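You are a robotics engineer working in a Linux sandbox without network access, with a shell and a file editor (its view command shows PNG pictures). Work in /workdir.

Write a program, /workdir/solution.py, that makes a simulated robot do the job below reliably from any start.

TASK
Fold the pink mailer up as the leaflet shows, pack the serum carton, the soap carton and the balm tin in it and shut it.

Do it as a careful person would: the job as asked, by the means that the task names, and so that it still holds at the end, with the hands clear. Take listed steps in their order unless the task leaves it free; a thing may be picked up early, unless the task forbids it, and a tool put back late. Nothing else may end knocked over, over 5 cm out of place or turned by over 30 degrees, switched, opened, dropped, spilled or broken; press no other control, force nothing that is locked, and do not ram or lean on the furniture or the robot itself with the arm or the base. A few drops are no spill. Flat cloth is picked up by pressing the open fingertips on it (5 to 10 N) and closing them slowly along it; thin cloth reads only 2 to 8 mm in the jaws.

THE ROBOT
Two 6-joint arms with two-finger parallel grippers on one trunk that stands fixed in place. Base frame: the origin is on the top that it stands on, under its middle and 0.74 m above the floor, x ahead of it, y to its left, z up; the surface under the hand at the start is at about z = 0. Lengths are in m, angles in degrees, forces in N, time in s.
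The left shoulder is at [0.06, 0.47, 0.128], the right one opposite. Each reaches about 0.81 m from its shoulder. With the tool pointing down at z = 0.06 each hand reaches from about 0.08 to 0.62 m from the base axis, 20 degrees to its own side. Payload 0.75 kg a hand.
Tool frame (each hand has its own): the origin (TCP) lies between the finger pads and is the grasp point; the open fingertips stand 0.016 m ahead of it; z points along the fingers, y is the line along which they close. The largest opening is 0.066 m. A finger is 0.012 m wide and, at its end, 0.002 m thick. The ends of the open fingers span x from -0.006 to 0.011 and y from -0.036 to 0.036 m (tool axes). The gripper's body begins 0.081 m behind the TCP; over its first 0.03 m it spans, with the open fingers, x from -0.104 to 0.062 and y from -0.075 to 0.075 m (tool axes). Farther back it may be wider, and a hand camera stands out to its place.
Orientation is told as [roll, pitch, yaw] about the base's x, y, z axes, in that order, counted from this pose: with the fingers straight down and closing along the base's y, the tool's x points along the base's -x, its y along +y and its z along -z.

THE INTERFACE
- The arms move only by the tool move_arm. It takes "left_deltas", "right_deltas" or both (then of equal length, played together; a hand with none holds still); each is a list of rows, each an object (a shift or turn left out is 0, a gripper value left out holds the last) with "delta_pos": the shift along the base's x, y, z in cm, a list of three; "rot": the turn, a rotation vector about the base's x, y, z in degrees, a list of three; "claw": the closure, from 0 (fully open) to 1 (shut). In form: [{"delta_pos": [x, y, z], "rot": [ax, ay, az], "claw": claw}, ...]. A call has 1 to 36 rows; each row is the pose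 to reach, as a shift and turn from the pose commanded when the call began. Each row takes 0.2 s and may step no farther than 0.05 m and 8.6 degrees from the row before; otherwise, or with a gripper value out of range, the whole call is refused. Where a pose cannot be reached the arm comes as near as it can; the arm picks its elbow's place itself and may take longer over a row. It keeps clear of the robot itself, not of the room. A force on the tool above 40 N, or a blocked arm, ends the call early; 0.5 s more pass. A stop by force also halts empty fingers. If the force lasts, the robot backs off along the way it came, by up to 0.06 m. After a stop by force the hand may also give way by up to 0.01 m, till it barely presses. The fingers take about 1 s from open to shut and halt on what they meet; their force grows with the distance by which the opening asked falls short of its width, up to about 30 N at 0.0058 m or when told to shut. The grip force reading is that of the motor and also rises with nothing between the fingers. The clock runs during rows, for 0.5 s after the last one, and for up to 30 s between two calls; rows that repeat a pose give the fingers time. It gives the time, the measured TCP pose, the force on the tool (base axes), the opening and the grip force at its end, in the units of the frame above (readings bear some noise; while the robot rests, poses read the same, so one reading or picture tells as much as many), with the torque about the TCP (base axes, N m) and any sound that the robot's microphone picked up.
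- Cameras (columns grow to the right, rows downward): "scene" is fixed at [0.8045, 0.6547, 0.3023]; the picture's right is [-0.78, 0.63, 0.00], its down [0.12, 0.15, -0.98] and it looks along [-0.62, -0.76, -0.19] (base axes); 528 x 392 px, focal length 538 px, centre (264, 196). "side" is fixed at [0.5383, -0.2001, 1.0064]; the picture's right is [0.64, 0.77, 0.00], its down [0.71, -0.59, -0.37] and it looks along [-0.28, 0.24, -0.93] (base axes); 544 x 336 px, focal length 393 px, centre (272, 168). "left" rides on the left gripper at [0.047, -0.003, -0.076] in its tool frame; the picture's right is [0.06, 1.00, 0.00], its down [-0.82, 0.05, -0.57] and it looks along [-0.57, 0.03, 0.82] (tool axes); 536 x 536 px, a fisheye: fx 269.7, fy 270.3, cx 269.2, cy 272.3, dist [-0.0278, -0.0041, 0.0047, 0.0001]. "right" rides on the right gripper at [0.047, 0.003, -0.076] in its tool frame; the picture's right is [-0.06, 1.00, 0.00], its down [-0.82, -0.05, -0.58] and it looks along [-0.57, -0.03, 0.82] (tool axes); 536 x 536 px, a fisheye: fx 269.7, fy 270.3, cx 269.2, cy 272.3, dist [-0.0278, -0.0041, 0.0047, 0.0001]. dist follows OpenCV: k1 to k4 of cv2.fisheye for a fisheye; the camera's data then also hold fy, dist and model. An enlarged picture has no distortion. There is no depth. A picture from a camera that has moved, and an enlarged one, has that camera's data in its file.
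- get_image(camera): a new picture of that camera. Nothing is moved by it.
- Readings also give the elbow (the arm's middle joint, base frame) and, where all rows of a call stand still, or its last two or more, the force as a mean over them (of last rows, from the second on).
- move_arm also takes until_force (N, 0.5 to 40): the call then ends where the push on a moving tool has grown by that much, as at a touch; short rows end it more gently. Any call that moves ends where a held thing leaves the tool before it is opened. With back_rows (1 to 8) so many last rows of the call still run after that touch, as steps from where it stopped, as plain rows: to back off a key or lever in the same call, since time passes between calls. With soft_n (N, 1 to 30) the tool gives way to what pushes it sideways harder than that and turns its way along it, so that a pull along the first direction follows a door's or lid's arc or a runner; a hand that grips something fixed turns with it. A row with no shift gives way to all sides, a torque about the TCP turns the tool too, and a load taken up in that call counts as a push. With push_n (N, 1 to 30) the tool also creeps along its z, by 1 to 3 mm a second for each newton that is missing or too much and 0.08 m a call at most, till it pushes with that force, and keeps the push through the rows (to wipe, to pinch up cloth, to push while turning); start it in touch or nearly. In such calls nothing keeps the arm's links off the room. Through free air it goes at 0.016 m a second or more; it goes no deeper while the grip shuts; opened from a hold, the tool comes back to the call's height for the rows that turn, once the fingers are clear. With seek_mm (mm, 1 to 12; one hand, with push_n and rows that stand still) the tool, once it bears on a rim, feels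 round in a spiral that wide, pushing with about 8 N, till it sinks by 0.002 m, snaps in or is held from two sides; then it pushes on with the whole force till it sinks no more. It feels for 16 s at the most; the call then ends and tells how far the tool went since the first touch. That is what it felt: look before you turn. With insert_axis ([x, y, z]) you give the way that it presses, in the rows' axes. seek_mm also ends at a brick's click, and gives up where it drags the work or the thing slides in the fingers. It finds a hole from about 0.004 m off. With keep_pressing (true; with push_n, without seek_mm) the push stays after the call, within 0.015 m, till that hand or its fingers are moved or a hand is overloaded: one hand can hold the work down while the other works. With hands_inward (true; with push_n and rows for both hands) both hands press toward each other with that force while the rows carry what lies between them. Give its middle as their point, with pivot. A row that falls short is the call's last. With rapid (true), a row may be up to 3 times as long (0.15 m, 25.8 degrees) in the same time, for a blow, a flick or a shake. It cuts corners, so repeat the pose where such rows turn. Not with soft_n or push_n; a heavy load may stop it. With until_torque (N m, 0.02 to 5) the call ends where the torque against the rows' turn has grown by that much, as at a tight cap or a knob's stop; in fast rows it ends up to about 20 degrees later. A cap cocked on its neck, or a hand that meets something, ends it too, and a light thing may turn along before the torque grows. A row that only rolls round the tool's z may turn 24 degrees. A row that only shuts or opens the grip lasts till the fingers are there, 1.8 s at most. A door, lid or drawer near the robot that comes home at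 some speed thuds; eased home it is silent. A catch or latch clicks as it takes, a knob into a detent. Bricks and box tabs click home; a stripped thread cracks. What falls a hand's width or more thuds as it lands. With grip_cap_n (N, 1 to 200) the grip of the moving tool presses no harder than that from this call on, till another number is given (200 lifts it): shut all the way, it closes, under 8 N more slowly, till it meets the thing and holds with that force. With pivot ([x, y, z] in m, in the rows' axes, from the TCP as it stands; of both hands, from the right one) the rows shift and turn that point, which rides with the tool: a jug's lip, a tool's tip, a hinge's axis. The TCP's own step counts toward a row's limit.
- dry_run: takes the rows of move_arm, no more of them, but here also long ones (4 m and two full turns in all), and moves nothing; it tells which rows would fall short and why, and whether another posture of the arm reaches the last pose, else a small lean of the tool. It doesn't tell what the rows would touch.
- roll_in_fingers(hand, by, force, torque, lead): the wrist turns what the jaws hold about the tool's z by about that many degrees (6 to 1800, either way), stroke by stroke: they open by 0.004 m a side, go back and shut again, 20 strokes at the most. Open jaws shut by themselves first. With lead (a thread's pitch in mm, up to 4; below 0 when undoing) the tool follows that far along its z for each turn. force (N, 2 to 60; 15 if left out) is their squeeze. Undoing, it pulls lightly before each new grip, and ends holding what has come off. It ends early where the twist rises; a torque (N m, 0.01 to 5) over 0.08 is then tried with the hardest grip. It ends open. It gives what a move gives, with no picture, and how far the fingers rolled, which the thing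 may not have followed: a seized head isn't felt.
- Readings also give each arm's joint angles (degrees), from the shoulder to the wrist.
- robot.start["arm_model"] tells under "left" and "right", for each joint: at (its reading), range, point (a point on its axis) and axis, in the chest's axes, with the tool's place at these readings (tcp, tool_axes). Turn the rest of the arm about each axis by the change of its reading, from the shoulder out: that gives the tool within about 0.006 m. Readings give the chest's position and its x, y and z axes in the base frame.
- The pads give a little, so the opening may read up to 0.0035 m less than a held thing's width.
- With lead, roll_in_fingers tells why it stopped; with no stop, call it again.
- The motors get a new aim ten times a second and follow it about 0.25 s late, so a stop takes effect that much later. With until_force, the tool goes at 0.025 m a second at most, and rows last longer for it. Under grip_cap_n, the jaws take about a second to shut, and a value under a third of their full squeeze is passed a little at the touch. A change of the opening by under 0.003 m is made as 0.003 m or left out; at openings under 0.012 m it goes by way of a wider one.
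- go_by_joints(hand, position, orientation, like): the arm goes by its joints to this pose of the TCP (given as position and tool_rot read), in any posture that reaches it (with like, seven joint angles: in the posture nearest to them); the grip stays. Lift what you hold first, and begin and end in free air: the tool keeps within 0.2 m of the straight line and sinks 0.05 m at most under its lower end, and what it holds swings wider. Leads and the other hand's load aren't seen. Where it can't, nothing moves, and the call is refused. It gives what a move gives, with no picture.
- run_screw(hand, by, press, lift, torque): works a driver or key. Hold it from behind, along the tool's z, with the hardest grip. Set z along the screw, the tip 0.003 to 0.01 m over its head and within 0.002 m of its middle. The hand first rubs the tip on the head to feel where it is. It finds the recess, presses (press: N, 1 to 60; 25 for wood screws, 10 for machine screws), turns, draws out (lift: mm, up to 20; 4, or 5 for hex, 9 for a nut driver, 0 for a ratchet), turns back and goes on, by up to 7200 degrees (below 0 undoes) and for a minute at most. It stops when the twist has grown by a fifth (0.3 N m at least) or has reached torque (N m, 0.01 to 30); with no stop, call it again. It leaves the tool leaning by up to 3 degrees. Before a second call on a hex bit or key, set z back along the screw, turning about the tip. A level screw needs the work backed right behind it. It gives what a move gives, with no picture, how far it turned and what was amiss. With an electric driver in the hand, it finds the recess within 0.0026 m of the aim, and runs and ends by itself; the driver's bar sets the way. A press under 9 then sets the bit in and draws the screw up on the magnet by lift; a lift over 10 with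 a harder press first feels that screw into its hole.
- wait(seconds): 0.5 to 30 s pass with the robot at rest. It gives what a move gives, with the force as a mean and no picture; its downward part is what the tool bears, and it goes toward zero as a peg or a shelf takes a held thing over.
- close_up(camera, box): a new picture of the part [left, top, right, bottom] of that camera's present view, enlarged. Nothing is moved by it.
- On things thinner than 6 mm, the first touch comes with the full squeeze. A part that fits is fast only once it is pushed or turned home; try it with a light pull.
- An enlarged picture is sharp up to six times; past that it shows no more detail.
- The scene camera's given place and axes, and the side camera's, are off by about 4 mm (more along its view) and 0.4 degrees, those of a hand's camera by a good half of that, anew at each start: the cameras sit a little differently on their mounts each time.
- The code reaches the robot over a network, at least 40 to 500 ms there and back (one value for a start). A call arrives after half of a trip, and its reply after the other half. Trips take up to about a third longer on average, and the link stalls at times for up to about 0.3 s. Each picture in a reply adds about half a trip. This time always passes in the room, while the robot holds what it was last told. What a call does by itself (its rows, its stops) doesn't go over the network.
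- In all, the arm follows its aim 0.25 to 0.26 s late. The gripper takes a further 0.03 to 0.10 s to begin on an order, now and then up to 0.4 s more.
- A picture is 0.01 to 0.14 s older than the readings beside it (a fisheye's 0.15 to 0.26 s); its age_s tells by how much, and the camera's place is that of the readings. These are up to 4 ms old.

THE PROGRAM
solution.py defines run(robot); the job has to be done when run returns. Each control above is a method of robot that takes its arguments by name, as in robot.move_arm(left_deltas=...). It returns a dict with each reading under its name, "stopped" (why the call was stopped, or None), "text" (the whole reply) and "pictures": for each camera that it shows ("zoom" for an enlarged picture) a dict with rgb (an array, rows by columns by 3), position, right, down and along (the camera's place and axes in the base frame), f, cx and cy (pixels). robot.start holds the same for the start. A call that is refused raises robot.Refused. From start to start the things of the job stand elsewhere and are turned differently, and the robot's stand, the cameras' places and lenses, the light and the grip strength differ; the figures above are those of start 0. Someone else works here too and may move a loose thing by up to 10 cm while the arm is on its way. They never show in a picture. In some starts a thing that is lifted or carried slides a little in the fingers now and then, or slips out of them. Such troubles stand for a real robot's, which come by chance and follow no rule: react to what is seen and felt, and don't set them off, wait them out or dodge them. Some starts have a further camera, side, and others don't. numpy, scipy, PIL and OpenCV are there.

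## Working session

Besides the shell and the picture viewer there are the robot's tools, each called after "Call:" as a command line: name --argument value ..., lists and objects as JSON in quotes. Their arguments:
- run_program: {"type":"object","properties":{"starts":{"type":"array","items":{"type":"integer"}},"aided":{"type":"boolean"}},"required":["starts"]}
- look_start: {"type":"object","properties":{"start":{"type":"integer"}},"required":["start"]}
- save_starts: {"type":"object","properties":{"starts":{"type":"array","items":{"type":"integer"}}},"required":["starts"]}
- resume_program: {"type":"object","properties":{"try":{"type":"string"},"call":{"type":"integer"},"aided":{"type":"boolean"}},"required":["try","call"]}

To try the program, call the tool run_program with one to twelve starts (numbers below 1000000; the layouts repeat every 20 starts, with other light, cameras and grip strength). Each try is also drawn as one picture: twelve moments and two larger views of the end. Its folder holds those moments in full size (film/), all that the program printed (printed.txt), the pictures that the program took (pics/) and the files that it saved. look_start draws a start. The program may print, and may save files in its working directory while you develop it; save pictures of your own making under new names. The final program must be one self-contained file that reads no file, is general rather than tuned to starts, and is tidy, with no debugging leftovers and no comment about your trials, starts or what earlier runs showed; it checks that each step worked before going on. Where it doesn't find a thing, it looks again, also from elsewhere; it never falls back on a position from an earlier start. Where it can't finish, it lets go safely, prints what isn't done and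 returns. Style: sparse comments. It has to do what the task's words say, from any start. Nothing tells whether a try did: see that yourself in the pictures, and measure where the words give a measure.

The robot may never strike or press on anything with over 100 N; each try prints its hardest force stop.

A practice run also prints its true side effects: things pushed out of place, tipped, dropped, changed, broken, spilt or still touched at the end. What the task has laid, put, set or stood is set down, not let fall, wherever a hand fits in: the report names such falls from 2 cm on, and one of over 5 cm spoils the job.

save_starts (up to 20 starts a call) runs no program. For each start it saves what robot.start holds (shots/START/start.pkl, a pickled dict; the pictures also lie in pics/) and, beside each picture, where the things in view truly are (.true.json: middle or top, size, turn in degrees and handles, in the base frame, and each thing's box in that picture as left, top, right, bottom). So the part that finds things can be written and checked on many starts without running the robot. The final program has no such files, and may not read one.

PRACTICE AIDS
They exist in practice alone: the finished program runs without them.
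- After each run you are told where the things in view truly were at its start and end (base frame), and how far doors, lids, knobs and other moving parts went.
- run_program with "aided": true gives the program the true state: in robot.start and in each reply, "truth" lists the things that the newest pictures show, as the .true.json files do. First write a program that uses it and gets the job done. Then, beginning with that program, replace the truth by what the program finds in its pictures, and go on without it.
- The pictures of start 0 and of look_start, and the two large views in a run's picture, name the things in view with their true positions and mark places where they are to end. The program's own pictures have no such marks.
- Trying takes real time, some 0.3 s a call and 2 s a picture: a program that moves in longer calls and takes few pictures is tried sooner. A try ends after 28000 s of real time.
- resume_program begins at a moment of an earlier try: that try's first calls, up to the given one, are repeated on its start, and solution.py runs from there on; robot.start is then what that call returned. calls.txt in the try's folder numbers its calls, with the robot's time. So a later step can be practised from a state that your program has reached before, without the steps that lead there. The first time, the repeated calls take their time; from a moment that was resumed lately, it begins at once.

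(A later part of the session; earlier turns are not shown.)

Call:
run_program --starts '[180,181,182,183,184,185,186,187,188,189,190,191]'

```text
start 180: the program ran to its end; ended at 1081 s after 533 calls; force stops 0; side effects: none; picture: runs/083_start180/film.png
truly, at the start (base frame, m): pink mailer middle [0.252, -0.11, 0.002], turned 102.0 degrees; serum carton middle [0.211, 0.226, 0.024], turned 91.0 degrees; pink mailer inside top [0.249, -0.111, 0.003], turned 102.0 degrees; soap carton middle [0.281, 0.227, 0.02], turned 84.0 degrees; balm tin middle [0.354, 0.216, 0.02], turned 88.0 degrees; pink mailer front wall middle [0.34, -0.091, 0.002], turned to 0.0 degrees (shut 90.0, open 0.0); pink mailer right front ear middle [0.312, 0.027, 0.002], turned to -0.0 degrees (shut 90.0, open 0.0); pink mailer right outer wall middle [0.225, 0.016, 0.002], turned to -0.0 degrees (shut 90.0, open 0.0); order board middle [0.283, 0.223, 0.005], turned 88.0 degrees; pink mailer right wall top middle [0.217, 0.049, 0.002], turned to 0.0 degrees (shut 90.0, open 0.0); pink mailer right inner wall middle [0.21, 0.082, 0.002], turned to 0.0 degrees (shut 90.0, open 0.0); pink mailer back wall middle [0.165, -0.129, 0.002], turned to -0.0 degrees (shut 90.0, open 0.0); pink mailer right back ear middle [0.14, -0.011, 0.002], turned to 0.0 degrees (shut 90.0, open 0.0); pink mailer left front ear middle [0.365, -0.209, 0.002], turned to -0.0 degrees (shut 90.0, open 0.0); pink mailer left outer wall middle [0.28, -0.236, 0.002], turned to -0.0 degrees (shut 90.0, open 0.0); pink mailer left back ear middle [0.192, -0.247, 0.002], turned to 0.0 degrees (shut 90.0, open 0.0)
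truly, at the end (base frame, m): pink mailer middle [0.246, -0.011, 0.002], turned 89.0 degrees; serum carton middle [0.24, -0.065, 0.018], turned -3.0 degrees; pink mailer inside top [0.242, -0.011, 0.003], turned 89.0 degrees; soap carton middle [0.223, -0.014, 0.014], turned -1.0 degrees; balm tin middle [0.268, 0.031, 0.014], turned 17.0 degrees; pink mailer left wall top middle [0.244, -0.106, 0.062], turned to 93.4 degrees (shut 90.0, open 0.0); pink mailer right back ear middle [0.215, 0.085, 0.03], turned to 89.5 degrees (shut 90.0, open 0.0); pink mailer left outer wall middle [0.244, -0.109, 0.032], turned to 89.6 degrees (shut 90.0, open 0.0); pink mailer left front ear middle [0.278, -0.107, 0.031], turned to 89.5 degrees (shut 90.0, open 0.0); pink mailer left lid wing middle [0.244, -0.097, 0.038], turned to 93.3 degrees (shut 90.0, open 0.0); pink mailer left inner wall middle [0.244, -0.102, 0.032], turned to 85.9 degrees (shut 90.0, open 0.0); pink mailer right wall top middle [0.247, 0.084, 0.062], turned to 93.5 degrees (shut 90.0, open 0.0); pink mailer left back ear middle [0.212, -0.106, 0.03], turned to 89.5 degrees (shut 90.0, open 0.0); pink mailer right outer wall middle [0.247, 0.088, 0.032], turned to 89.6 degrees (shut 90.0, open 0.0); pink mailer right inner wall middle [0.247, 0.08, 0.032], turned to 85.8 degrees (shut 90.0, open 0.0); pink mailer right lid wing middle [0.247, 0.075, 0.038], turned to 93.2 degrees (shut 90.0, open 0.0)
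truly, parts that move: pink mailer front wall turns from 90 (shut) to 0 (open) degrees: 0 at the start, 0 to 161.1 on the way, 89.2 at the end; pink mailer right front ear turns from 90 (shut) to 0 (open) degrees: -0 at the start, -78.3 to 172 on the way, 89.5 at the end; pink mailer right outer wall turns from 90 (shut) to 0 (open) degrees: -0 at the start, -0.1 to 93.8 on the way, 89.6 at the end; pink mailer right wall top turns from 90 (shut) to 0 (open) degrees: 0 at the start, 0 to 95.5 on the way, 93.5 at the end; pink mailer right inner wall turns from 90 (shut) to 0 (open) degrees: 0 at the start, 0 to 109.1 on the way, 85.8 at the end; pink mailer back wall turns from 90 (shut) to 0 (open) degrees: -0 at the start, -0 to 92.3 on the way, 91.2 at the end; pink mailer right back ear turns from 90 (shut) to 0 (open) degrees: 0 at the start, 0 to 172 on the way, 89.5 at the end; pink mailer left front ear turns from 90 (shut) to 0 (open) degrees: -0 at the start, -78.3 to 172 on the way, 89.5 at the end
The mailer is folded, packed and shut.

start 181: the program ran to its end; ended at 939 s after 491 calls; force stops 0; side effects: none; picture: runs/083_start181/film.png
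truly, at the start (base frame, m): pink mailer middle [0.293, -0.135, 0.002], turned 83.0 degrees; serum carton middle [0.199, 0.258, 0.024], turned 79.0 degrees; pink mailer inside top [0.289, -0.134, 0.003], turned 83.0 degrees; soap carton middle [0.268, 0.245, 0.02], turned 72.0 degrees; balm tin middle [0.338, 0.22, 0.02], turned 76.0 degrees; pink mailer right front ear middle [0.396, -0.026, 0.002], turned to -0.0 degrees (shut 90.0, open 0.0); pink mailer right outer wall middle [0.31, -0.007, 0.002], turned to -0.0 degrees (shut 90.0, open 0.0); pink mailer right wall top middle [0.314, 0.027, 0.002], turned to 0.0 degrees (shut 90.0, open 0.0); pink mailer front wall middle [0.382, -0.146, 0.002], turned to 0.0 degrees (shut 90.0, open 0.0); order board middle [0.269, 0.241, 0.005], turned 76.0 degrees; pink mailer right inner wall middle [0.318, 0.06, 0.002], turned to 0.0 degrees (shut 90.0, open 0.0); pink mailer right back ear middle [0.221, -0.003, 0.002], turned to 0.0 degrees (shut 90.0, open 0.0); pink mailer back wall middle [0.204, -0.123, 0.002], turned to -0.0 degrees (shut 90.0, open 0.0); pink mailer left front ear middle [0.365, -0.266, 0.002], turned to -0.0 degrees (shut 90.0, open 0.0); pink mailer left outer wall middle [0.276, -0.263, 0.002], turned to -0.0 degrees (shut 90.0, open 0.0); pink mailer right lid wing middle [0.13, -0.003, 0.002], turned to 0.0 degrees (shut 90.0, open 0.0)
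truly, at the end (base frame, m): pink mailer middle [0.245, -0.01, 0.002], turned 87.0 degrees; serum carton middle [0.233, -0.066, 0.018], turned -4.0 degrees; soap carton middle [0.222, -0.013, 0.014], turned -3.0 degrees; balm tin middle [0.269, 0.032, 0.014], turned 5.0 degrees; pink mailer left wall top middle [0.24, -0.105, 0.062], turned to 93.6 degrees (shut 90.0, open 0.0); pink mailer right back ear middle [0.218, 0.087, 0.03], turned to 89.5 degrees (shut 90.0, open 0.0); pink mailer left outer wall middle [0.24, -0.108, 0.032], turned to 89.6 degrees (shut 90.0, open 0.0); pink mailer left front ear middle [0.273, -0.107, 0.031], turned to 89.5 degrees (shut 90.0, open 0.0); pink mailer left lid wing middle [0.24, -0.096, 0.038], turned to 92.7 degrees (shut 90.0, open 0.0); pink mailer left inner wall middle [0.24, -0.101, 0.032], turned to 85.7 degrees (shut 90.0, open 0.0); pink mailer right wall top middle [0.25, 0.085, 0.062], turned to 93.7 degrees (shut 90.0, open 0.0); pink mailer left back ear middle [0.208, -0.103, 0.03], turned to 89.5 degrees (shut 90.0, open 0.0); pink mailer right outer wall middle [0.251, 0.089, 0.032], turned to 89.6 degrees (shut 90.0, open 0.0); pink mailer right inner wall middle [0.25, 0.082, 0.032], turned to 85.6 degrees (shut 90.0, open 0.0); pink mailer right lid wing middle [0.25, 0.076, 0.038], turned to 93.2 degrees (shut 90.0, open 0.0); order board middle [0.269, 0.241, 0.005], turned 76.0 degrees
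truly, parts that move: pink mailer right front ear turns from 90 (shut) to 0 (open) degrees: -0 at the start, -78.5 to 172 on the way, 89.5 at the end; pink mailer right outer wall turns from 90 (shut) to 0 (open) degrees: -0 at the start, -0.1 to 94.4 on the way, 89.6 at the end; pink mailer right wall top turns from 90 (shut) to 0 (open) degrees: 0 at the start, 0 to 95 on the way, 93.7 at the end; pink mailer front wall turns from 90 (shut) to 0 (open) degrees: 0 at the start, 0 to 161.1 on the way, 89.1 at the end; pink mailer right inner wall turns from 90 (shut) to 0 (open) degrees: 0 at the start, 0 to 101.7 on the way, 85.6 at the end; pink mailer right back ear turns from 90 (shut) to 0 (open) degrees: 0 at the start, 0 to 172 on the way, 89.5 at the end; pink mailer back wall turns from 90 (shut) to 0 (open) degrees: -0 at the start, -0 to 92.3 on the way, 91.2 at the end; pink mailer left front ear turns from 90 (shut) to 0 (open) degrees: -0 at the start, -78.5 to 172 on the way, 89.5 at the end
The mailer is folded, packed and shut.

start 182: the program ran to its end; ended at 1133 s after 561 calls; force stops 1, the hardest at 40 N; side effects: none; picture: runs/083_start182/film.png
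truly, at the start (base frame, m): pink mailer middle [0.265, -0.105, 0.002], turned 87.0 degrees; serum carton middle [0.204, 0.222, 0.024], turned 109.0 degrees; pink mailer inside top [0.261, -0.105, 0.003], turned 87.0 degrees; soap carton middle [0.27, 0.245, 0.02], turned 102.0 degrees; balm tin middle [0.344, 0.257, 0.02], turned 106.0 degrees; pink mailer front wall middle [0.354, -0.11, 0.002], turned to 0.0 degrees (shut 90.0, open 0.0); pink mailer right front ear middle [0.36, 0.011, 0.002], turned to -0.0 degrees (shut 90.0, open 0.0); pink mailer right outer wall middle [0.272, 0.023, 0.002], turned to -0.0 degrees (shut 90.0, open 0.0); pink mailer right wall top middle [0.274, 0.057, 0.002], turned to 0.0 degrees (shut 90.0, open 0.0); pink mailer left front ear middle [0.346, -0.231, 0.002], turned to -0.0 degrees (shut 90.0, open 0.0); pink mailer back wall middle [0.175, -0.1, 0.002], turned to -0.0 degrees (shut 90.0, open 0.0); order board middle [0.273, 0.242, 0.005], turned 106.0 degrees; pink mailer left outer wall middle [0.257, -0.234, 0.002], turned to -0.0 degrees (shut 90.0, open 0.0); pink mailer right inner wall middle [0.276, 0.09, 0.002], turned to 0.0 degrees (shut 90.0, open 0.0); pink mailer right back ear middle [0.183, 0.021, 0.002], turned to 0.0 degrees (shut 90.0, open 0.0); pink mailer left wall top middle [0.256, -0.268, 0.002], turned to 0.0 degrees (shut 90.0, open 0.0)
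truly, at the end (base frame, m): pink mailer middle [0.247, -0.019, 0.002], turned 88.0 degrees; serum carton middle [0.241, -0.07, 0.018], turned -4.0 degrees; pink mailer inside top [0.243, -0.019, 0.003], turned 88.0 degrees; soap carton middle [0.226, -0.02, 0.014], turned -2.0 degrees; balm tin middle [0.274, 0.025, 0.014], turned 32.0 degrees; pink mailer left wall top middle [0.244, -0.115, 0.062], turned to 93.6 degrees (shut 90.0, open 0.0); pink mailer right back ear middle [0.218, 0.077, 0.03], turned to 89.5 degrees (shut 90.0, open 0.0); pink mailer left outer wall middle [0.244, -0.118, 0.032], turned to 89.6 degrees (shut 90.0, open 0.0); pink mailer left front ear middle [0.277, -0.116, 0.031], turned to 89.5 degrees (shut 90.0, open 0.0); pink mailer left lid wing middle [0.244, -0.105, 0.038], turned to 92.8 degrees (shut 90.0, open 0.0); pink mailer right wall top middle [0.25, 0.076, 0.062], turned to 93.7 degrees (shut 90.0, open 0.0); pink mailer left inner wall middle [0.244, -0.111, 0.032], turned to 85.7 degrees (shut 90.0, open 0.0); pink mailer left back ear middle [0.212, -0.113, 0.03], turned to 89.5 degrees (shut 90.0, open 0.0); pink mailer right outer wall middle [0.251, 0.079, 0.032], turned to 89.6 degrees (shut 90.0, open 0.0); pink mailer right inner wall middle [0.25, 0.072, 0.032], turned to 85.7 degrees (shut 90.0, open 0.0); pink mailer right lid wing middle [0.25, 0.066, 0.038], turned to 92.9 degrees (shut 90.0, open 0.0)
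truly, parts that move: pink mailer front wall turns from 90 (shut) to 0 (open) degrees: 0 at the start, 0 to 161.2 on the way, 89.2 at the end; pink mailer right front ear turns from 90 (shut) to 0 (open) degrees: -0 at the start, -78.8 to 172 on the way, 89.5 at the end; pink mailer right outer wall turns from 90 (shut) to 0 (open) degrees: -0 at the start, -0.1 to 96.9 on the way, 89.6 at the end; pink mailer right wall top turns from 90 (shut) to 0 (open) degrees: 0 at the start, -0.2 to 96.4 on the way, 93.7 at the end; pink mailer left front ear turns from 90 (shut) to 0 (open) degrees: -0 at the start, -78.8 to 172 on the way, 89.5 at the end; pink mailer back wall turns from 90 (shut) to 0 (open) degrees: -0 at the start, -0 to 92.3 on the way, 91.2 at the end; pink mailer left outer wall turns from 90 (shut) to 0 (open) degrees: -0 at the start, -0.1 to 91.1 on the way, 89.6 at the end; pink mailer right inner wall turns from 90 (shut) to 0 (open) degrees: 0 at the start, 0 to 109.6 on the way, 85.7 at the end
Starting a step anew, as stopped in row 8 (left hand): the force on the tool passed its limit at 40 N (the readings are from after the stop); the commanded pose is now the measured one
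The mailer is folded, packed and shut.

start 183: the program ran to its end; ended at 1047 s after 538 calls; force stops 0; side effects: none; picture: runs/083_start183/film.png
truly, at the start (base frame, m): pink mailer middle [0.247, -0.126, 0.002], turned 105.0 degrees; serum carton middle [0.191, 0.237, 0.024], turned 98.0 degrees; pink mailer inside top [0.243, -0.127, 0.003], turned 105.0 degrees; soap carton middle [0.26, 0.247, 0.02], turned 91.0 degrees; balm tin middle [0.335, 0.245, 0.02], turned 95.0 degrees; pink mailer right front ear middle [0.302, 0.014, 0.002], turned to -0.0 degrees (shut 90.0, open 0.0); pink mailer right outer wall middle [0.215, -0.001, 0.002], turned to -0.0 degrees (shut 90.0, open 0.0); pink mailer front wall middle [0.334, -0.103, 0.002], turned to 0.0 degrees (shut 90.0, open 0.0); pink mailer right wall top middle [0.206, 0.032, 0.002], turned to 0.0 degrees (shut 90.0, open 0.0); pink mailer right inner wall middle [0.198, 0.064, 0.002], turned to 0.0 degrees (shut 90.0, open 0.0); pink mailer right back ear middle [0.131, -0.031, 0.002], turned to 0.0 degrees (shut 90.0, open 0.0); pink mailer back wall middle [0.16, -0.148, 0.002], turned to -0.0 degrees (shut 90.0, open 0.0); order board middle [0.263, 0.243, 0.005], turned 95.0 degrees; pink mailer left front ear middle [0.363, -0.221, 0.002], turned to -0.0 degrees (shut 90.0, open 0.0); pink mailer left outer wall middle [0.28, -0.251, 0.002], turned to -0.0 degrees (shut 90.0, open 0.0); pink mailer right lid wing middle [0.047, -0.064, 0.002], turned to 0.0 degrees (shut 90.0, open 0.0)
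truly, at the end (base frame, m): pink mailer middle [0.244, -0.008, 0.002], turned 88.0 degrees; serum carton middle [0.238, -0.062, 0.018], turned -3.0 degrees; pink mailer inside top [0.24, -0.007, 0.003], turned 88.0 degrees; soap carton middle [0.221, -0.01, 0.014], turned -2.0 degrees; balm tin middle [0.268, 0.036, 0.014], turned 24.0 degrees; pink mailer left wall top middle [0.241, -0.103, 0.062], turned to 93.5 degrees (shut 90.0, open 0.0); pink mailer right wall top middle [0.247, 0.088, 0.062], turned to 93.6 degrees (shut 90.0, open 0.0); pink mailer left outer wall middle [0.241, -0.106, 0.032], turned to 89.6 degrees (shut 90.0, open 0.0); pink mailer left front ear middle [0.275, -0.104, 0.031], turned to 89.5 degrees (shut 90.0, open 0.0); pink mailer left lid wing middle [0.241, -0.093, 0.038], turned to 93.3 degrees (shut 90.0, open 0.0); pink mailer left inner wall middle [0.241, -0.099, 0.032], turned to 85.8 degrees (shut 90.0, open 0.0); pink mailer right outer wall middle [0.247, 0.091, 0.032], turned to 89.6 degrees (shut 90.0, open 0.0); pink mailer left back ear middle [0.209, -0.102, 0.03], turned to 89.5 degrees (shut 90.0, open 0.0); pink mailer right inner wall middle [0.247, 0.084, 0.032], turned to 85.7 degrees (shut 90.0, open 0.0); pink mailer right lid wing middle [0.246, 0.078, 0.038], turned to 92.8 degrees (shut 90.0, open 0.0); order board middle [0.263, 0.243, 0.005], turned 95.0 degrees
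truly, parts that move: pink mailer right front ear turns from 90 (shut) to 0 (open) degrees: -0 at the start, -78.8 to 172 on the way, 89.5 at the end; pink mailer right outer wall turns from 90 (shut) to 0 (open) degrees: -0 at the start, -0.1 to 94.4 on the way, 89.6 at the end; pink mailer front wall turns from 90 (shut) to 0 (open) degrees: 0 at the start, 0 to 161.3 on the way, 89.1 at the end; pink mailer right wall top turns from 90 (shut) to 0 (open) degrees: 0 at the start, 0 to 95.2 on the way, 93.6 at the end; pink mailer right inner wall turns from 90 (shut) to 0 (open) degrees: 0 at the start, 0 to 105.5 on the way, 85.7 at the end; pink mailer right back ear turns from 90 (shut) to 0 (open) degrees: 0 at the start, -0.1 to 172 on the way, 89.5 at the end; pink mailer back wall turns from 90 (shut) to 0 (open) degrees: -0 at the start, -0 to 92.3 on the way, 91.2 at the end; pink mailer left front ear turns from 90 (shut) to 0 (open) degrees: -0 at the start, -78.8 to 172 on the way, 89.5 at the end
The mailer is folded, packed and shut.

start 184: the program ran to its end; ended at 896 s after 506 calls; force stops 0; side effects: none; picture: runs/083_start184/film.png
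truly, at the start (base frame, m): pink mailer middle [0.277, -0.128, 0.002], turned 93.0 degrees; serum carton middle [0.198, 0.23, 0.024], turned 88.0 degrees; pink mailer inside top [0.273, -0.128, 0.003], turned 93.0 degrees; soap carton middle [0.268, 0.228, 0.02], turned 81.0 degrees; balm tin middle [0.341, 0.213, 0.02], turned 85.0 degrees; pink mailer right front ear middle [0.358, -0.001, 0.002], turned to -0.0 degrees (shut 90.0, open 0.0); pink mailer front wall middle [0.366, -0.122, 0.002], turned to 0.0 degrees (shut 90.0, open 0.0); order board middle [0.27, 0.224, 0.005], turned 85.0 degrees; pink mailer right outer wall middle [0.27, 0.001, 0.002], turned to -0.0 degrees (shut 90.0, open 0.0); pink mailer right wall top middle [0.268, 0.035, 0.002], turned to 0.0 degrees (shut 90.0, open 0.0); pink mailer right inner wall middle [0.266, 0.068, 0.002], turned to 0.0 degrees (shut 90.0, open 0.0); pink mailer right back ear middle [0.182, -0.012, 0.002], turned to 0.0 degrees (shut 90.0, open 0.0); pink mailer back wall middle [0.188, -0.133, 0.002], turned to -0.0 degrees (shut 90.0, open 0.0); pink mailer left front ear middle [0.373, -0.243, 0.002], turned to -0.0 degrees (shut 90.0, open 0.0); pink mailer left outer wall middle [0.285, -0.256, 0.002], turned to -0.0 degrees (shut 90.0, open 0.0); pink mailer left wall top middle [0.287, -0.29, 0.002], turned to 0.0 degrees (shut 90.0, open 0.0)
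truly, at the end (base frame, m): pink mailer middle [0.249, -0.013, 0.002], turned 90.0 degrees; serum carton middle [0.246, -0.066, 0.018], turned -3.0 degrees; soap carton middle [0.226, -0.014, 0.014], turned -1.0 degrees; balm tin middle [0.27, 0.033, 0.014], turned 13.0 degrees; pink mailer left wall top middle [0.248, -0.108, 0.062], turned to 93.6 degrees (shut 90.0, open 0.0); pink mailer left outer wall middle [0.248, -0.112, 0.032], turned to 89.6 degrees (shut 90.0, open 0.0); pink mailer left lid wing middle [0.248, -0.099, 0.038], turned to 92.1 degrees (shut 90.0, open 0.0); pink mailer left front ear middle [0.281, -0.109, 0.031], turned to 89.5 degrees (shut 90.0, open 0.0); pink mailer left inner wall middle [0.248, -0.105, 0.032], turned to 85.7 degrees (shut 90.0, open 0.0); pink mailer right wall top middle [0.25, 0.082, 0.062], turned to 93.6 degrees (shut 90.0, open 0.0); pink mailer left back ear middle [0.216, -0.108, 0.03], turned to 89.5 degrees (shut 90.0, open 0.0); pink mailer right outer wall middle [0.25, 0.085, 0.032], turned to 89.6 degrees (shut 90.0, open 0.0); pink mailer right inner wall middle [0.25, 0.078, 0.032], turned to 85.7 degrees (shut 90.0, open 0.0); pink mailer right lid wing middle [0.249, 0.073, 0.038], turned to 92.2 degrees (shut 90.0, open 0.0); order board middle [0.27, 0.224, 0.005], turned 85.0 degrees; pink mailer lid middle [0.249, -0.013, 0.06], turned to 91.1 degrees (shut 90.0, open 0.0)
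truly, parts that move: pink mailer right front ear turns from 90 (shut) to 0 (open) degrees: -0 at the start, -78.8 to 172 on the way, 89.5 at the end; pink mailer front wall turns from 90 (shut) to 0 (open) degrees: 0 at the start, 0 to 161.2 on the way, 89.1 at the end; pink mailer right outer wall turns from 90 (shut) to 0 (open) degrees: -0 at the start, -0.1 to 94.5 on the way, 89.6 at the end; pink mailer right wall top turns from 90 (shut) to 0 (open) degrees: 0 at the start, -0.4 to 96.5 on the way, 93.6 at the end; pink mailer right inner wall turns from 90 (shut) to 0 (open) degrees: 0 at the start, 0 to 110.4 on the way, 85.7 at the end; pink mailer right back ear turns from 90 (shut) to 0 (open) degrees: 0 at the start, 0 to 172 on the way, 89.5 at the end; pink mailer back wall turns from 90 (shut) to 0 (open) degrees: -0 at the start, -0 to 92.3 on the way, 91.2 at the end; pink mailer left front ear turns from 90 (shut) to 0 (open) degrees: -0 at the start, -78.8 to 172 on the way, 89.5 at the end
The mailer is folded, packed and shut.

start 185: the program ran to its end; ended at 905 s after 490 calls; force stops 0; side effects: none; picture: runs/083_start185/film.png
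truly, at the start (base frame, m): pink mailer middle [0.255, -0.114, 0.002], turned 75.0 degrees; serum carton middle [0.193, 0.21, 0.024], turned 97.0 degrees; pink mailer inside top [0.252, -0.113, 0.003], turned 75.0 degrees; soap carton middle [0.263, 0.218, 0.02], turned 90.0 degrees; balm tin middle [0.337, 0.215, 0.02], turned 94.0 degrees; pink mailer right outer wall middle [0.289, 0.011, 0.002], turned to -0.0 degrees (shut 90.0, open 0.0); pink mailer right front ear middle [0.372, -0.02, 0.002], turned to -0.0 degrees (shut 90.0, open 0.0); pink mailer right wall top middle [0.298, 0.043, 0.002], turned to 0.0 degrees (shut 90.0, open 0.0); pink mailer front wall middle [0.342, -0.137, 0.002], turned to 0.0 degrees (shut 90.0, open 0.0); pink mailer right back ear middle [0.202, 0.026, 0.002], turned to 0.0 degrees (shut 90.0, open 0.0); pink mailer back wall middle [0.169, -0.09, 0.002], turned to -0.0 degrees (shut 90.0, open 0.0); pink mailer right inner wall middle [0.307, 0.076, 0.002], turned to 0.0 degrees (shut 90.0, open 0.0); order board middle [0.265, 0.214, 0.005], turned 94.0 degrees; pink mailer left outer wall middle [0.222, -0.238, 0.002], turned to -0.0 degrees (shut 90.0, open 0.0); pink mailer right lid wing middle [0.112, 0.039, 0.002], turned to 0.0 degrees (shut 90.0, open 0.0); pink mailer left front ear middle [0.309, -0.254, 0.002], turned to -0.0 degrees (shut 90.0, open 0.0)
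truly, at the end (base frame, m): pink mailer middle [0.242, -0.014, 0.002], turned 88.0 degrees; serum carton middle [0.234, -0.072, 0.018], turned -3.0 degrees; pink mailer inside top [0.238, -0.014, 0.003], turned 88.0 degrees; soap carton middle [0.218, -0.018, 0.014], turned -2.0 degrees; balm tin middle [0.266, 0.028, 0.014], turned 21.0 degrees; pink mailer left wall top middle [0.238, -0.109, 0.062], turned to 93.6 degrees (shut 90.0, open 0.0); pink mailer left outer wall middle [0.238, -0.112, 0.032], turned to 89.6 degrees (shut 90.0, open 0.0); pink mailer right wall top middle [0.245, 0.081, 0.062], turned to 93.7 degrees (shut 90.0, open 0.0); pink mailer left front ear middle [0.271, -0.11, 0.031], turned to 89.5 degrees (shut 90.0, open 0.0); pink mailer left lid wing middle [0.238, -0.1, 0.038], turned to 92.5 degrees (shut 90.0, open 0.0); pink mailer left inner wall middle [0.238, -0.105, 0.032], turned to 85.8 degrees (shut 90.0, open 0.0); pink mailer right outer wall middle [0.245, 0.085, 0.032], turned to 89.6 degrees (shut 90.0, open 0.0); pink mailer left back ear middle [0.206, -0.108, 0.03], turned to 89.5 degrees (shut 90.0, open 0.0); pink mailer right inner wall middle [0.245, 0.077, 0.032], turned to 85.7 degrees (shut 90.0, open 0.0); pink mailer right lid wing middle [0.244, 0.072, 0.038], turned to 92.4 degrees (shut 90.0, open 0.0); order board middle [0.265, 0.214, 0.005], turned 94.0 degrees
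truly, parts that move: pink mailer right outer wall turns from 90 (shut) to 0 (open) degrees: -0 at the start, -0.1 to 96.9 on the way, 89.6 at the end; pink mailer right front ear turns from 90 (shut) to 0 (open) degrees: -0 at the start, -78.4 to 172 on the way, 89.5 at the end; pink mailer right wall top turns from 90 (shut) to 0 (open) degrees: 0 at the start, -0.1 to 95 on the way, 93.7 at the end; pink mailer front wall turns from 90 (shut) to 0 (open) degrees: 0 at the start, 0 to 161.1 on the way, 89.2 at the end; pink mailer right back ear turns from 90 (shut) to 0 (open) degrees: 0 at the start, 0 to 172 on the way, 89.5 at the end; pink mailer back wall turns from 90 (shut) to 0 (open) degrees: -0 at the start, -0 to 92.3 on the way, 91.2 at the end; pink mailer right inner wall turns from 90 (shut) to 0 (open) degrees: 0 at the start, 0 to 102.8 on the way, 85.7 at the end; pink mailer left outer wall turns from 90 (shut) to 0 (open) degrees: -0 at the start, -0 to 91.1 on the way, 89.6 at the end
The mailer is folded, packed and shut.

start 186: the program ran to its end; ended at 1044 s after 554 calls; force stops 0; side effects: none; picture: runs/083_start186/film.png
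truly, at the start (base frame, m): pink mailer middle [0.29, -0.096, 0.002], turned 80.0 degrees; serum carton middle [0.2, 0.242, 0.024], turned 76.0 degrees; pink mailer inside top [0.287, -0.095, 0.003], turned 80.0 degrees; soap carton middle [0.268, 0.225, 0.02], turned 69.0 degrees; balm tin middle [0.336, 0.196, 0.02], turned 73.0 degrees; pink mailer right front ear middle [0.399, 0.007, 0.002], turned to -0.0 degrees (shut 90.0, open 0.0); pink mailer front wall middle [0.378, -0.112, 0.002], turned to 0.0 degrees (shut 90.0, open 0.0); pink mailer right outer wall middle [0.314, 0.031, 0.002], turned to -0.0 degrees (shut 90.0, open 0.0); pink mailer right wall top middle [0.32, 0.064, 0.002], turned to 0.0 degrees (shut 90.0, open 0.0); pink mailer right inner wall middle [0.326, 0.097, 0.002], turned to 0.0 degrees (shut 90.0, open 0.0); pink mailer right back ear middle [0.226, 0.039, 0.002], turned to 0.0 degrees (shut 90.0, open 0.0); pink mailer back wall middle [0.202, -0.08, 0.002], turned to -0.0 degrees (shut 90.0, open 0.0); order board middle [0.269, 0.221, 0.005], turned 73.0 degrees; pink mailer left front ear middle [0.355, -0.231, 0.002], turned to -0.0 degrees (shut 90.0, open 0.0); pink mailer left outer wall middle [0.267, -0.223, 0.002], turned to -0.0 degrees (shut 90.0, open 0.0); pink mailer right lid wing middle [0.135, 0.044, 0.002], turned to 0.0 degrees (shut 90.0, open 0.0)
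truly, at the end (base frame, m): pink mailer middle [0.241, -0.014, 0.002], turned 92.0 degrees; serum carton middle [0.241, -0.071, 0.018], turned 0.0 degrees; pink mailer inside top [0.237, -0.014, 0.003], turned 92.0 degrees; soap carton middle [0.222, -0.019, 0.014], turned 2.0 degrees; balm tin middle [0.263, 0.032, 0.014], turned 5.0 degrees; pink mailer left wall top middle [0.245, -0.109, 0.062], turned to 93.6 degrees (shut 90.0, open 0.0); pink mailer right back ear middle [0.205, 0.08, 0.03], turned to 89.5 degrees (shut 90.0, open 0.0); pink mailer left outer wall middle [0.245, -0.113, 0.032], turned to 89.6 degrees (shut 90.0, open 0.0); pink mailer right wall top middle [0.238, 0.081, 0.062], turned to 93.6 degrees (shut 90.0, open 0.0); pink mailer left front ear middle [0.278, -0.108, 0.031], turned to 89.5 degrees (shut 90.0, open 0.0); pink mailer left lid wing middle [0.244, -0.1, 0.038], turned to 92.8 degrees (shut 90.0, open 0.0); pink mailer left inner wall middle [0.244, -0.106, 0.032], turned to 85.8 degrees (shut 90.0, open 0.0); pink mailer left back ear middle [0.212, -0.11, 0.03], turned to 89.5 degrees (shut 90.0, open 0.0); pink mailer right outer wall middle [0.237, 0.084, 0.032], turned to 89.6 degrees (shut 90.0, open 0.0); pink mailer right inner wall middle [0.238, 0.077, 0.032], turned to 85.8 degrees (shut 90.0, open 0.0); pink mailer right lid wing middle [0.238, 0.072, 0.038], turned to 92.9 degrees (shut 90.0, open 0.0)
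truly, parts that move: pink mailer right front ear turns from 90 (shut) to 0 (open) degrees: -0 at the start, -78.5 to 172 on the way, 89.5 at the end; pink mailer front wall turns from 90 (shut) to 0 (open) degrees: 0 at the start, 0 to 161.1 on the way, 89.1 at the end; pink mailer right outer wall turns from 90 (shut) to 0 (open) degrees: -0 at the start, -0.1 to 94.3 on the way, 89.6 at the end; pink mailer right wall top turns from 90 (shut) to 0 (open) degrees: 0 at the start, 0 to 95 on the way, 93.6 at the end; pink mailer right inner wall turns from 90 (shut) to 0 (open) degrees: 0 at the start, 0 to 102.6 on the way, 85.8 at the end; pink mailer right back ear turns from 90 (shut) to 0 (open) degrees: 0 at the start, 0 to 172 on the way, 89.5 at the end; pink mailer back wall turns from 90 (shut) to 0 (open) degrees: -0 at the start, -0 to 92.3 on the way, 91.2 at the end; pink mailer left front ear turns from 90 (shut) to 0 (open) degrees: -0 at the start, -78.5 to 172 on the way, 89.5 at the end
The mailer is folded, packed and shut.

start 187: the program ran to its end; ended at 951 s after 506 calls; force stops 0; side effects: none; picture: runs/083_start187/film.png
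truly, at the start (base frame, m): pink mailer middle [0.25, -0.119, 0.002], turned 95.0 degrees; serum carton middle [0.215, 0.195, 0.024], turned 114.0 degrees; pink mailer inside top [0.246, -0.119, 0.003], turned 95.0 degrees; soap carton middle [0.279, 0.224, 0.02], turned 107.0 degrees; balm tin middle [0.35, 0.244, 0.02], turned 111.0 degrees; pink mailer front wall middle [0.339, -0.111, 0.002], turned to 0.0 degrees (shut 90.0, open 0.0); order board middle [0.282, 0.222, 0.005], turned 111.0 degrees; pink mailer right front ear middle [0.327, 0.009, 0.002], turned to -0.0 degrees (shut 90.0, open 0.0); pink mailer right outer wall middle [0.239, 0.009, 0.002], turned to -0.0 degrees (shut 90.0, open 0.0); pink mailer left front ear middle [0.349, -0.232, 0.002], turned to -0.0 degrees (shut 90.0, open 0.0); pink mailer right wall top middle [0.236, 0.043, 0.002], turned to 0.0 degrees (shut 90.0, open 0.0); pink mailer left outer wall middle [0.262, -0.248, 0.002], turned to -0.0 degrees (shut 90.0, open 0.0); pink mailer back wall middle [0.161, -0.127, 0.002], turned to -0.0 degrees (shut 90.0, open 0.0); pink mailer right inner wall middle [0.233, 0.076, 0.002], turned to 0.0 degrees (shut 90.0, open 0.0); pink mailer right back ear middle [0.152, -0.006, 0.002], turned to 0.0 degrees (shut 90.0, open 0.0); pink mailer left wall top middle [0.265, -0.281, 0.002], turned to 0.0 degrees (shut 90.0, open 0.0)
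truly, at the end (base frame, m): pink mailer middle [0.235, -0.015, 0.002], turned 89.0 degrees; serum carton middle [0.23, -0.071, 0.018], turned 1.0 degrees; pink mailer inside top [0.231, -0.015, 0.003], turned 89.0 degrees; soap carton middle [0.213, -0.018, 0.014], turned 1.0 degrees; balm tin middle [0.261, 0.03, 0.014], turned 39.0 degrees; pink mailer left wall top middle [0.233, -0.11, 0.062], turned to 93.5 degrees (shut 90.0, open 0.0); pink mailer right wall top middle [0.237, 0.08, 0.062], turned to 93.6 degrees (shut 90.0, open 0.0); pink mailer left outer wall middle [0.233, -0.113, 0.032], turned to 89.6 degrees (shut 90.0, open 0.0); pink mailer left front ear middle [0.267, -0.111, 0.031], turned to 89.5 degrees (shut 90.0, open 0.0); pink mailer left lid wing middle [0.233, -0.101, 0.038], turned to 92.8 degrees (shut 90.0, open 0.0); pink mailer left inner wall middle [0.234, -0.106, 0.032], turned to 85.8 degrees (shut 90.0, open 0.0); pink mailer right outer wall middle [0.238, 0.084, 0.032], turned to 89.6 degrees (shut 90.0, open 0.0); pink mailer right inner wall middle [0.237, 0.077, 0.032], turned to 85.7 degrees (shut 90.0, open 0.0); pink mailer right lid wing middle [0.237, 0.071, 0.038], turned to 92.4 degrees (shut 90.0, open 0.0); pink mailer left back ear middle [0.201, -0.109, 0.03], turned to 89.5 degrees (shut 90.0, open 0.0); pink mailer right front ear middle [0.271, 0.08, 0.031], turned to 89.5 degrees (shut 90.0, open 0.0)
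truly, parts that move: pink mailer front wall turns from 90 (shut) to 0 (open) degrees: 0 at the start, 0 to 161.2 on the way, 89.2 at the end; pink mailer right front ear turns from 90 (shut) to 0 (open) degrees: -0 at the start, -78.9 to 172 on the way, 89.5 at the end; pink mailer right outer wall turns from 90 (shut) to 0 (open) degrees: -0 at the start, -0.1 to 94.2 on the way, 89.6 at the end; pink mailer left front ear turns from 90 (shut) to 0 (open) degrees: -0 at the start, -78.9 to 172 on the way, 89.5 at the end; pink mailer right wall top turns from 90 (shut) to 0 (open) degrees: 0 at the start, 0 to 95 on the way, 93.6 at the end; pink mailer left outer wall turns from 90 (shut) to 0 (open) degrees: -0 at the start, -0.1 to 91 on the way, 89.6 at the end; pink mailer back wall turns from 90 (shut) to 0 (open) degrees: -0 at the start, -0 to 92.3 on the way, 91.2 at the end; pink mailer right inner wall turns from 90 (shut) to 0 (open) degrees: 0 at the start, 0 to 100.5 on the way, 85.7 at the end
The mailer is folded, packed and shut.

start 188: the program ran to its end; ended at 1119 s after 529 calls; force stops 0; side effects: none; picture: runs/083_start188/film.png
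truly, at the start (base frame, m): pink mailer middle [0.251, -0.116, 0.002], turned 67.0 degrees; serum carton middle [0.201, 0.237, 0.024], turned 94.0 degrees; pink mailer inside top [0.247, -0.114, 0.003], turned 67.0 degrees; soap carton middle [0.271, 0.243, 0.02], turned 87.0 degrees; balm tin middle [0.345, 0.236, 0.02], turned 91.0 degrees; pink mailer right outer wall middle [0.3, 0.003, 0.002], turned to -0.0 degrees (shut 90.0, open 0.0); pink mailer right wall top middle [0.313, 0.035, 0.002], turned to 0.0 degrees (shut 90.0, open 0.0); pink mailer right front ear middle [0.379, -0.038, 0.002], turned to -0.0 degrees (shut 90.0, open 0.0); pink mailer right back ear middle [0.216, 0.03, 0.002], turned to 0.0 degrees (shut 90.0, open 0.0); pink mailer right inner wall middle [0.326, 0.065, 0.002], turned to 0.0 degrees (shut 90.0, open 0.0); pink mailer front wall middle [0.333, -0.15, 0.002], turned to 0.0 degrees (shut 90.0, open 0.0); pink mailer back wall middle [0.168, -0.081, 0.002], turned to -0.0 degrees (shut 90.0, open 0.0); pink mailer right lid wing middle [0.128, 0.054, 0.002], turned to 0.0 degrees (shut 90.0, open 0.0); pink mailer lid middle [0.087, -0.048, 0.002], turned to -0.0 degrees (shut 90.0, open 0.0); order board middle [0.273, 0.239, 0.005], turned 91.0 degrees; pink mailer left outer wall middle [0.201, -0.235, 0.002], turned to -0.0 degrees (shut 90.0, open 0.0)
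truly, at the end (base frame, m): pink mailer middle [0.241, -0.01, 0.002], turned 89.0 degrees; serum carton middle [0.236, -0.065, 0.018], turned -2.0 degrees; pink mailer inside top [0.237, -0.01, 0.003], turned 89.0 degrees; soap carton middle [0.218, -0.013, 0.014], turned -1.0 degrees; balm tin middle [0.266, 0.03, 0.014], turned 19.0 degrees; pink mailer left wall top middle [0.239, -0.105, 0.062], turned to 93.5 degrees (shut 90.0, open 0.0); pink mailer right wall top middle [0.243, 0.085, 0.062], turned to 93.5 degrees (shut 90.0, open 0.0); pink mailer left outer wall middle [0.238, -0.109, 0.032], turned to 89.6 degrees (shut 90.0, open 0.0); pink mailer left front ear middle [0.272, -0.106, 0.031], turned to 89.5 degrees (shut 90.0, open 0.0); pink mailer left lid wing middle [0.239, -0.096, 0.038], turned to 93.0 degrees (shut 90.0, open 0.0); pink mailer left inner wall middle [0.239, -0.102, 0.032], turned to 85.8 degrees (shut 90.0, open 0.0); pink mailer right outer wall middle [0.243, 0.088, 0.032], turned to 89.6 degrees (shut 90.0, open 0.0); pink mailer right inner wall middle [0.243, 0.081, 0.032], turned to 85.8 degrees (shut 90.0, open 0.0); pink mailer left back ear middle [0.206, -0.105, 0.03], turned to 89.5 degrees (shut 90.0, open 0.0); pink mailer right lid wing middle [0.243, 0.075, 0.038], turned to 93.3 degrees (shut 90.0, open 0.0); pink mailer right front ear middle [0.277, 0.084, 0.031], turned to 89.5 degrees (shut 90.0, open 0.0)
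truly, parts that move: pink mailer right outer wall turns from 90 (shut) to 0 (open) degrees: -0 at the start, -0.1 to 94.4 on the way, 89.6 at the end; pink mailer right wall top turns from 90 (shut) to 0 (open) degrees: 0 at the start, 0 to 95.5 on the way, 93.5 at the end; pink mailer right front ear turns from 90 (shut) to 0 (open) degrees: -0 at the start, -78.9 to 172 on the way, 89.5 at the end; pink mailer right back ear turns from 90 (shut) to 0 (open) degrees: 0 at the start, 0 to 172 on the way, 89.5 at the end; pink mailer right inner wall turns from 90 (shut) to 0 (open) degrees: 0 at the start, 0 to 110.1 on the way, 85.8 at the end; pink mailer front wall turns from 90 (shut) to 0 (open) degrees: 0 at the start, 0 to 161.2 on the way, 89.2 at the end; pink mailer back wall turns from 90 (shut) to 0 (open) degrees: -0 at the start, -0 to 92.3 on the way, 91.2 at the end; pink mailer right lid wing turns from 90 (shut) to 0 (open) degrees: 0 at the start, 0 to 172 on the way, 93.3 at the end
The mailer is folded, packed and shut.

start 189: the program ran to its end; ended at 956 s after 493 calls; force stops 0; side effects: none; picture: runs/083_start189/film.png
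truly, at the start (base frame, m): pink mailer middle [0.249, -0.12, 0.002], turned 103.0 degrees; serum carton middle [0.197, 0.23, 0.024], turned 92.0 degrees; pink mailer inside top [0.245, -0.12, 0.003], turned 103.0 degrees; soap carton middle [0.267, 0.233, 0.02], turned 85.0 degrees; balm tin middle [0.341, 0.223, 0.02], turned 89.0 degrees; pink mailer front wall middle [0.336, -0.099, 0.002], turned to 0.0 degrees (shut 90.0, open 0.0); pink mailer right front ear middle [0.308, 0.018, 0.002], turned to -0.0 degrees (shut 90.0, open 0.0); pink mailer right outer wall middle [0.22, 0.006, 0.002], turned to -0.0 degrees (shut 90.0, open 0.0); pink mailer right wall top middle [0.213, 0.039, 0.002], turned to 0.0 degrees (shut 90.0, open 0.0); pink mailer left front ear middle [0.362, -0.218, 0.002], turned to -0.0 degrees (shut 90.0, open 0.0); pink mailer right inner wall middle [0.205, 0.072, 0.002], turned to 0.0 degrees (shut 90.0, open 0.0); pink mailer back wall middle [0.162, -0.14, 0.002], turned to -0.0 degrees (shut 90.0, open 0.0); pink mailer right back ear middle [0.136, -0.021, 0.002], turned to 0.0 degrees (shut 90.0, open 0.0); pink mailer left outer wall middle [0.278, -0.245, 0.002], turned to -0.0 degrees (shut 90.0, open 0.0); order board middle [0.269, 0.229, 0.005], turned 89.0 degrees; pink mailer left wall top middle [0.286, -0.278, 0.002], turned to 0.0 degrees (shut 90.0, open 0.0)
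truly, at the end (base frame, m): pink mailer middle [0.238, -0.01, 0.002], turned 89.0 degrees; serum carton middle [0.232, -0.066, 0.018], turned -2.0 degrees; pink mailer inside top [0.234, -0.01, 0.003], turned 89.0 degrees; soap carton middle [0.215, -0.014, 0.014], turned -1.0 degrees; balm tin middle [0.261, 0.031, 0.014], turned 17.0 degrees; pink mailer left wall top middle [0.236, -0.105, 0.062], turned to 93.5 degrees (shut 90.0, open 0.0); pink mailer right back ear middle [0.208, 0.085, 0.03], turned to 89.5 degrees (shut 90.0, open 0.0); pink mailer right wall top middle [0.24, 0.085, 0.062], turned to 93.6 degrees (shut 90.0, open 0.0); pink mailer left outer wall middle [0.236, -0.109, 0.032], turned to 89.6 degrees (shut 90.0, open 0.0); pink mailer left front ear middle [0.269, -0.106, 0.031], turned to 89.5 degrees (shut 90.0, open 0.0); pink mailer left lid wing middle [0.236, -0.096, 0.038], turned to 92.5 degrees (shut 90.0, open 0.0); pink mailer left inner wall middle [0.236, -0.102, 0.032], turned to 85.8 degrees (shut 90.0, open 0.0); pink mailer right outer wall middle [0.24, 0.088, 0.032], turned to 89.6 degrees (shut 90.0, open 0.0); pink mailer left back ear middle [0.204, -0.105, 0.03], turned to 89.5 degrees (shut 90.0, open 0.0); pink mailer right inner wall middle [0.24, 0.081, 0.032], turned to 85.8 degrees (shut 90.0, open 0.0); pink mailer right lid wing middle [0.239, 0.076, 0.038], turned to 92.8 degrees (shut 90.0, open 0.0)
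truly, parts that move: pink mailer front wall turns from 90 (shut) to 0 (open) degrees: 0 at the start, 0 to 161.2 on the way, 89.2 at the end; pink mailer right front ear turns from 90 (shut) to 0 (open) degrees: -0 at the start, -78.8 to 172 on the way, 89.5 at the end; pink mailer right outer wall turns from 90 (shut) to 0 (open) degrees: -0 at the start, -0.1 to 94.3 on the way, 89.6 at the end; pink mailer right wall top turns from 90 (shut) to 0 (open) degrees: 0 at the start, 0 to 95.2 on the way, 93.6 at the end; pink mailer left front ear turns from 90 (shut) to 0 (open) degrees: -0 at the start, -78.8 to 172 on the way, 89.5 at the end; pink mailer right inner wall turns from 90 (shut) to 0 (open) degrees: 0 at the start, 0 to 100.8 on the way, 85.8 at the end; pink mailer back wall turns from 90 (shut) to 0 (open) degrees: -0 at the start, -0 to 92.3 on the way, 91.2 at the end; pink mailer right back ear turns from 90 (shut) to 0 (open) degrees: 0 at the start, 0 to 172 on the way, 89.5 at the end
The mailer is folded, packed and shut.

start 190: the program ran to its end; ended at 921 s after 524 calls; force stops 0; side effects: none; picture: runs/083_start190/film.png
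truly, at the start (base frame, m): pink mailer middle [0.253, -0.12, 0.002], turned 67.0 degrees; serum carton middle [0.202, 0.244, 0.024], turned 92.0 degrees; pink mailer inside top [0.249, -0.119, 0.003], turned 67.0 degrees; soap carton middle [0.272, 0.246, 0.02], turned 85.0 degrees; balm tin middle [0.346, 0.237, 0.02], turned 89.0 degrees; pink mailer right front ear middle [0.382, -0.043, 0.002], turned to -0.0 degrees (shut 90.0, open 0.0); pink mailer front wall middle [0.335, -0.155, 0.002], turned to 0.0 degrees (shut 90.0, open 0.0); pink mailer right outer wall middle [0.304, -0.002, 0.002], turned to -0.0 degrees (shut 90.0, open 0.0); pink mailer right wall top middle [0.317, 0.03, 0.002], turned to 0.0 degrees (shut 90.0, open 0.0); pink mailer right inner wall middle [0.33, 0.06, 0.002], turned to 0.0 degrees (shut 90.0, open 0.0); pink mailer right back ear middle [0.22, 0.026, 0.002], turned to 0.0 degrees (shut 90.0, open 0.0); pink mailer back wall middle [0.171, -0.085, 0.002], turned to -0.0 degrees (shut 90.0, open 0.0); order board middle [0.274, 0.242, 0.005], turned 89.0 degrees; pink mailer left front ear middle [0.287, -0.266, 0.002], turned to -0.0 degrees (shut 90.0, open 0.0); pink mailer left outer wall middle [0.203, -0.239, 0.002], turned to -0.0 degrees (shut 90.0, open 0.0); pink mailer left wall top middle [0.189, -0.27, 0.002], turned to 0.0 degrees (shut 90.0, open 0.0)
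truly, at the end (base frame, m): pink mailer middle [0.245, -0.017, 0.002], turned 86.0 degrees; serum carton middle [0.232, -0.072, 0.018], turned -6.0 degrees; pink mailer inside top [0.241, -0.017, 0.003], turned 86.0 degrees; soap carton middle [0.221, -0.02, 0.014], turned -4.0 degrees; balm tin middle [0.273, 0.024, 0.014], turned 14.0 degrees; pink mailer left wall top middle [0.238, -0.112, 0.062], turned to 93.5 degrees (shut 90.0, open 0.0); pink mailer left outer wall middle [0.238, -0.115, 0.032], turned to 89.6 degrees (shut 90.0, open 0.0); pink mailer left front ear middle [0.271, -0.114, 0.031], turned to 89.5 degrees (shut 90.0, open 0.0); pink mailer right wall top middle [0.251, 0.078, 0.062], turned to 93.7 degrees (shut 90.0, open 0.0); pink mailer left lid wing middle [0.238, -0.103, 0.038], turned to 92.2 degrees (shut 90.0, open 0.0); pink mailer left inner wall middle [0.238, -0.108, 0.032], turned to 85.8 degrees (shut 90.0, open 0.0); pink mailer right outer wall middle [0.251, 0.081, 0.032], turned to 89.6 degrees (shut 90.0, open 0.0); pink mailer left back ear middle [0.206, -0.11, 0.03], turned to 89.5 degrees (shut 90.0, open 0.0); pink mailer right inner wall middle [0.251, 0.074, 0.032], turned to 85.7 degrees (shut 90.0, open 0.0); pink mailer right lid wing middle [0.25, 0.069, 0.038], turned to 92.2 degrees (shut 90.0, open 0.0); order board middle [0.273, 0.242, 0.005], turned 89.0 degrees
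truly, parts that move: pink mailer right front ear turns from 90 (shut) to 0 (open) degrees: -0 at the start, -78.5 to 172 on the way, 89.5 at the end; pink mailer front wall turns from 90 (shut) to 0 (open) degrees: 0 at the start, 0 to 161.1 on the way, 89.2 at the end; pink mailer right outer wall turns from 90 (shut) to 0 (open) degrees: -0 at the start, -0.1 to 94.9 on the way, 89.6 at the end; pink mailer right wall top turns from 90 (shut) to 0 (open) degrees: 0 at the start, 0 to 95 on the way, 93.7 at the end; pink mailer right inner wall turns from 90 (shut) to 0 (open) degrees: 0 at the start, 0 to 110.3 on the way, 85.7 at the end; pink mailer right back ear turns from 90 (shut) to 0 (open) degrees: 0 at the start, 0 to 172 on the way, 89.5 at the end; pink mailer back wall turns from 90 (shut) to 0 (open) degrees: -0 at the start, -0 to 92.3 on the way, 91.2 at the end; pink mailer left front ear turns from 90 (shut) to 0 (open) degrees: -0 at the start, -78.5 to 172 on the way, 89.5 at the end
Starting a step anew, as the soap carton is not between the fingers
The mailer is folded, packed and shut.

start 191: the program ran to its end; ended at 900 s after 516 calls; force stops 0; side effects: none; picture: runs/083_start191/film.png
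truly, at the start (base frame, m): pink mailer middle [0.248, -0.105, 0.002], turned 95.0 degrees; serum carton middle [0.207, 0.242, 0.024], turned 75.0 degrees; pink mailer inside top [0.244, -0.106, 0.003], turned 95.0 degrees; soap carton middle [0.275, 0.225, 0.02], turned 68.0 degrees; balm tin middle [0.343, 0.195, 0.02], turned 72.0 degrees; pink mailer front wall middle [0.337, -0.098, 0.002], turned to 0.0 degrees (shut 90.0, open 0.0); pink mailer right front ear middle [0.325, 0.023, 0.002], turned to -0.0 degrees (shut 90.0, open 0.0); pink mailer left front ear middle [0.346, -0.219, 0.002], turned to -0.0 degrees (shut 90.0, open 0.0); pink mailer right outer wall middle [0.237, 0.023, 0.002], turned to -0.0 degrees (shut 90.0, open 0.0); pink mailer left outer wall middle [0.259, -0.234, 0.002], turned to -0.0 degrees (shut 90.0, open 0.0); pink mailer back wall middle [0.158, -0.113, 0.002], turned to -0.0 degrees (shut 90.0, open 0.0); pink mailer right wall top middle [0.234, 0.057, 0.002], turned to 0.0 degrees (shut 90.0, open 0.0); pink mailer left wall top middle [0.261, -0.268, 0.002], turned to 0.0 degrees (shut 90.0, open 0.0); pink mailer right inner wall middle [0.231, 0.09, 0.002], turned to 0.0 degrees (shut 90.0, open 0.0); order board middle [0.276, 0.22, 0.005], turned 72.0 degrees; pink mailer right back ear middle [0.15, 0.008, 0.002], turned to 0.0 degrees (shut 90.0, open 0.0)
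truly, at the end (base frame, m): pink mailer middle [0.25, -0.009, 0.002], turned 87.0 degrees; serum carton middle [0.241, -0.065, 0.018], turned -4.0 degrees; pink mailer inside top [0.246, -0.009, 0.003], turned 87.0 degrees; soap carton middle [0.227, -0.012, 0.014], turned -3.0 degrees; balm tin middle [0.275, 0.033, 0.014], turned -1.0 degrees; pink mailer left wall top middle [0.245, -0.104, 0.062], turned to 93.7 degrees (shut 90.0, open 0.0); pink mailer right back ear middle [0.223, 0.088, 0.03], turned to 89.5 degrees (shut 90.0, open 0.0); pink mailer left outer wall middle [0.244, -0.107, 0.032], turned to 89.6 degrees (shut 90.0, open 0.0); pink mailer left front ear middle [0.278, -0.106, 0.031], turned to 89.5 degrees (shut 90.0, open 0.0); pink mailer left lid wing middle [0.245, -0.095, 0.038], turned to 92.2 degrees (shut 90.0, open 0.0); pink mailer right wall top middle [0.255, 0.086, 0.062], turned to 93.7 degrees (shut 90.0, open 0.0); pink mailer left inner wall middle [0.245, -0.1, 0.032], turned to 85.7 degrees (shut 90.0, open 0.0); pink mailer left back ear middle [0.212, -0.102, 0.03], turned to 89.5 degrees (shut 90.0, open 0.0); pink mailer right outer wall middle [0.255, 0.089, 0.032], turned to 89.6 degrees (shut 90.0, open 0.0); pink mailer right inner wall middle [0.255, 0.082, 0.032], turned to 85.7 degrees (shut 90.0, open 0.0); pink mailer right lid wing middle [0.254, 0.077, 0.038], turned to 92.2 degrees (shut 90.0, open 0.0)
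truly, parts that move: pink mailer front wall turns from 90 (shut) to 0 (open) degrees: 0 at the start, 0 to 161.3 on the way, 89.2 at the end; pink mailer right front ear turns from 90 (shut) to 0 (open) degrees: -0 at the start, -78.9 to 172 on the way, 89.5 at the end; pink mailer left front ear turns from 90 (shut) to 0 (open) degrees: -0 at the start, -78.9 to 172 on the way, 89.5 at the end; pink mailer right outer wall turns from 90 (shut) to 0 (open) degrees: -0 at the start, -0.1 to 97.1 on the way, 89.6 at the end; pink mailer left outer wall turns from 90 (shut) to 0 (open) degrees: -0 at the start, -0.1 to 91.1 on the way, 89.6 at the end; pink mailer back wall turns from 90 (shut) to 0 (open) degrees: -0 at the start, -0 to 92.3 on the way, 91.2 at the end; pink mailer right wall top turns from 90 (shut) to 0 (open) degrees: 0 at the start, -0.1 to 95 on the way, 93.7 at the end; pink mailer left wall top turns from 90 (shut) to 0 (open) degrees: 0 at the start, -0.3 to 97.8 on the way, 93.7 at the end
The mailer is folded, packed and shut.
```

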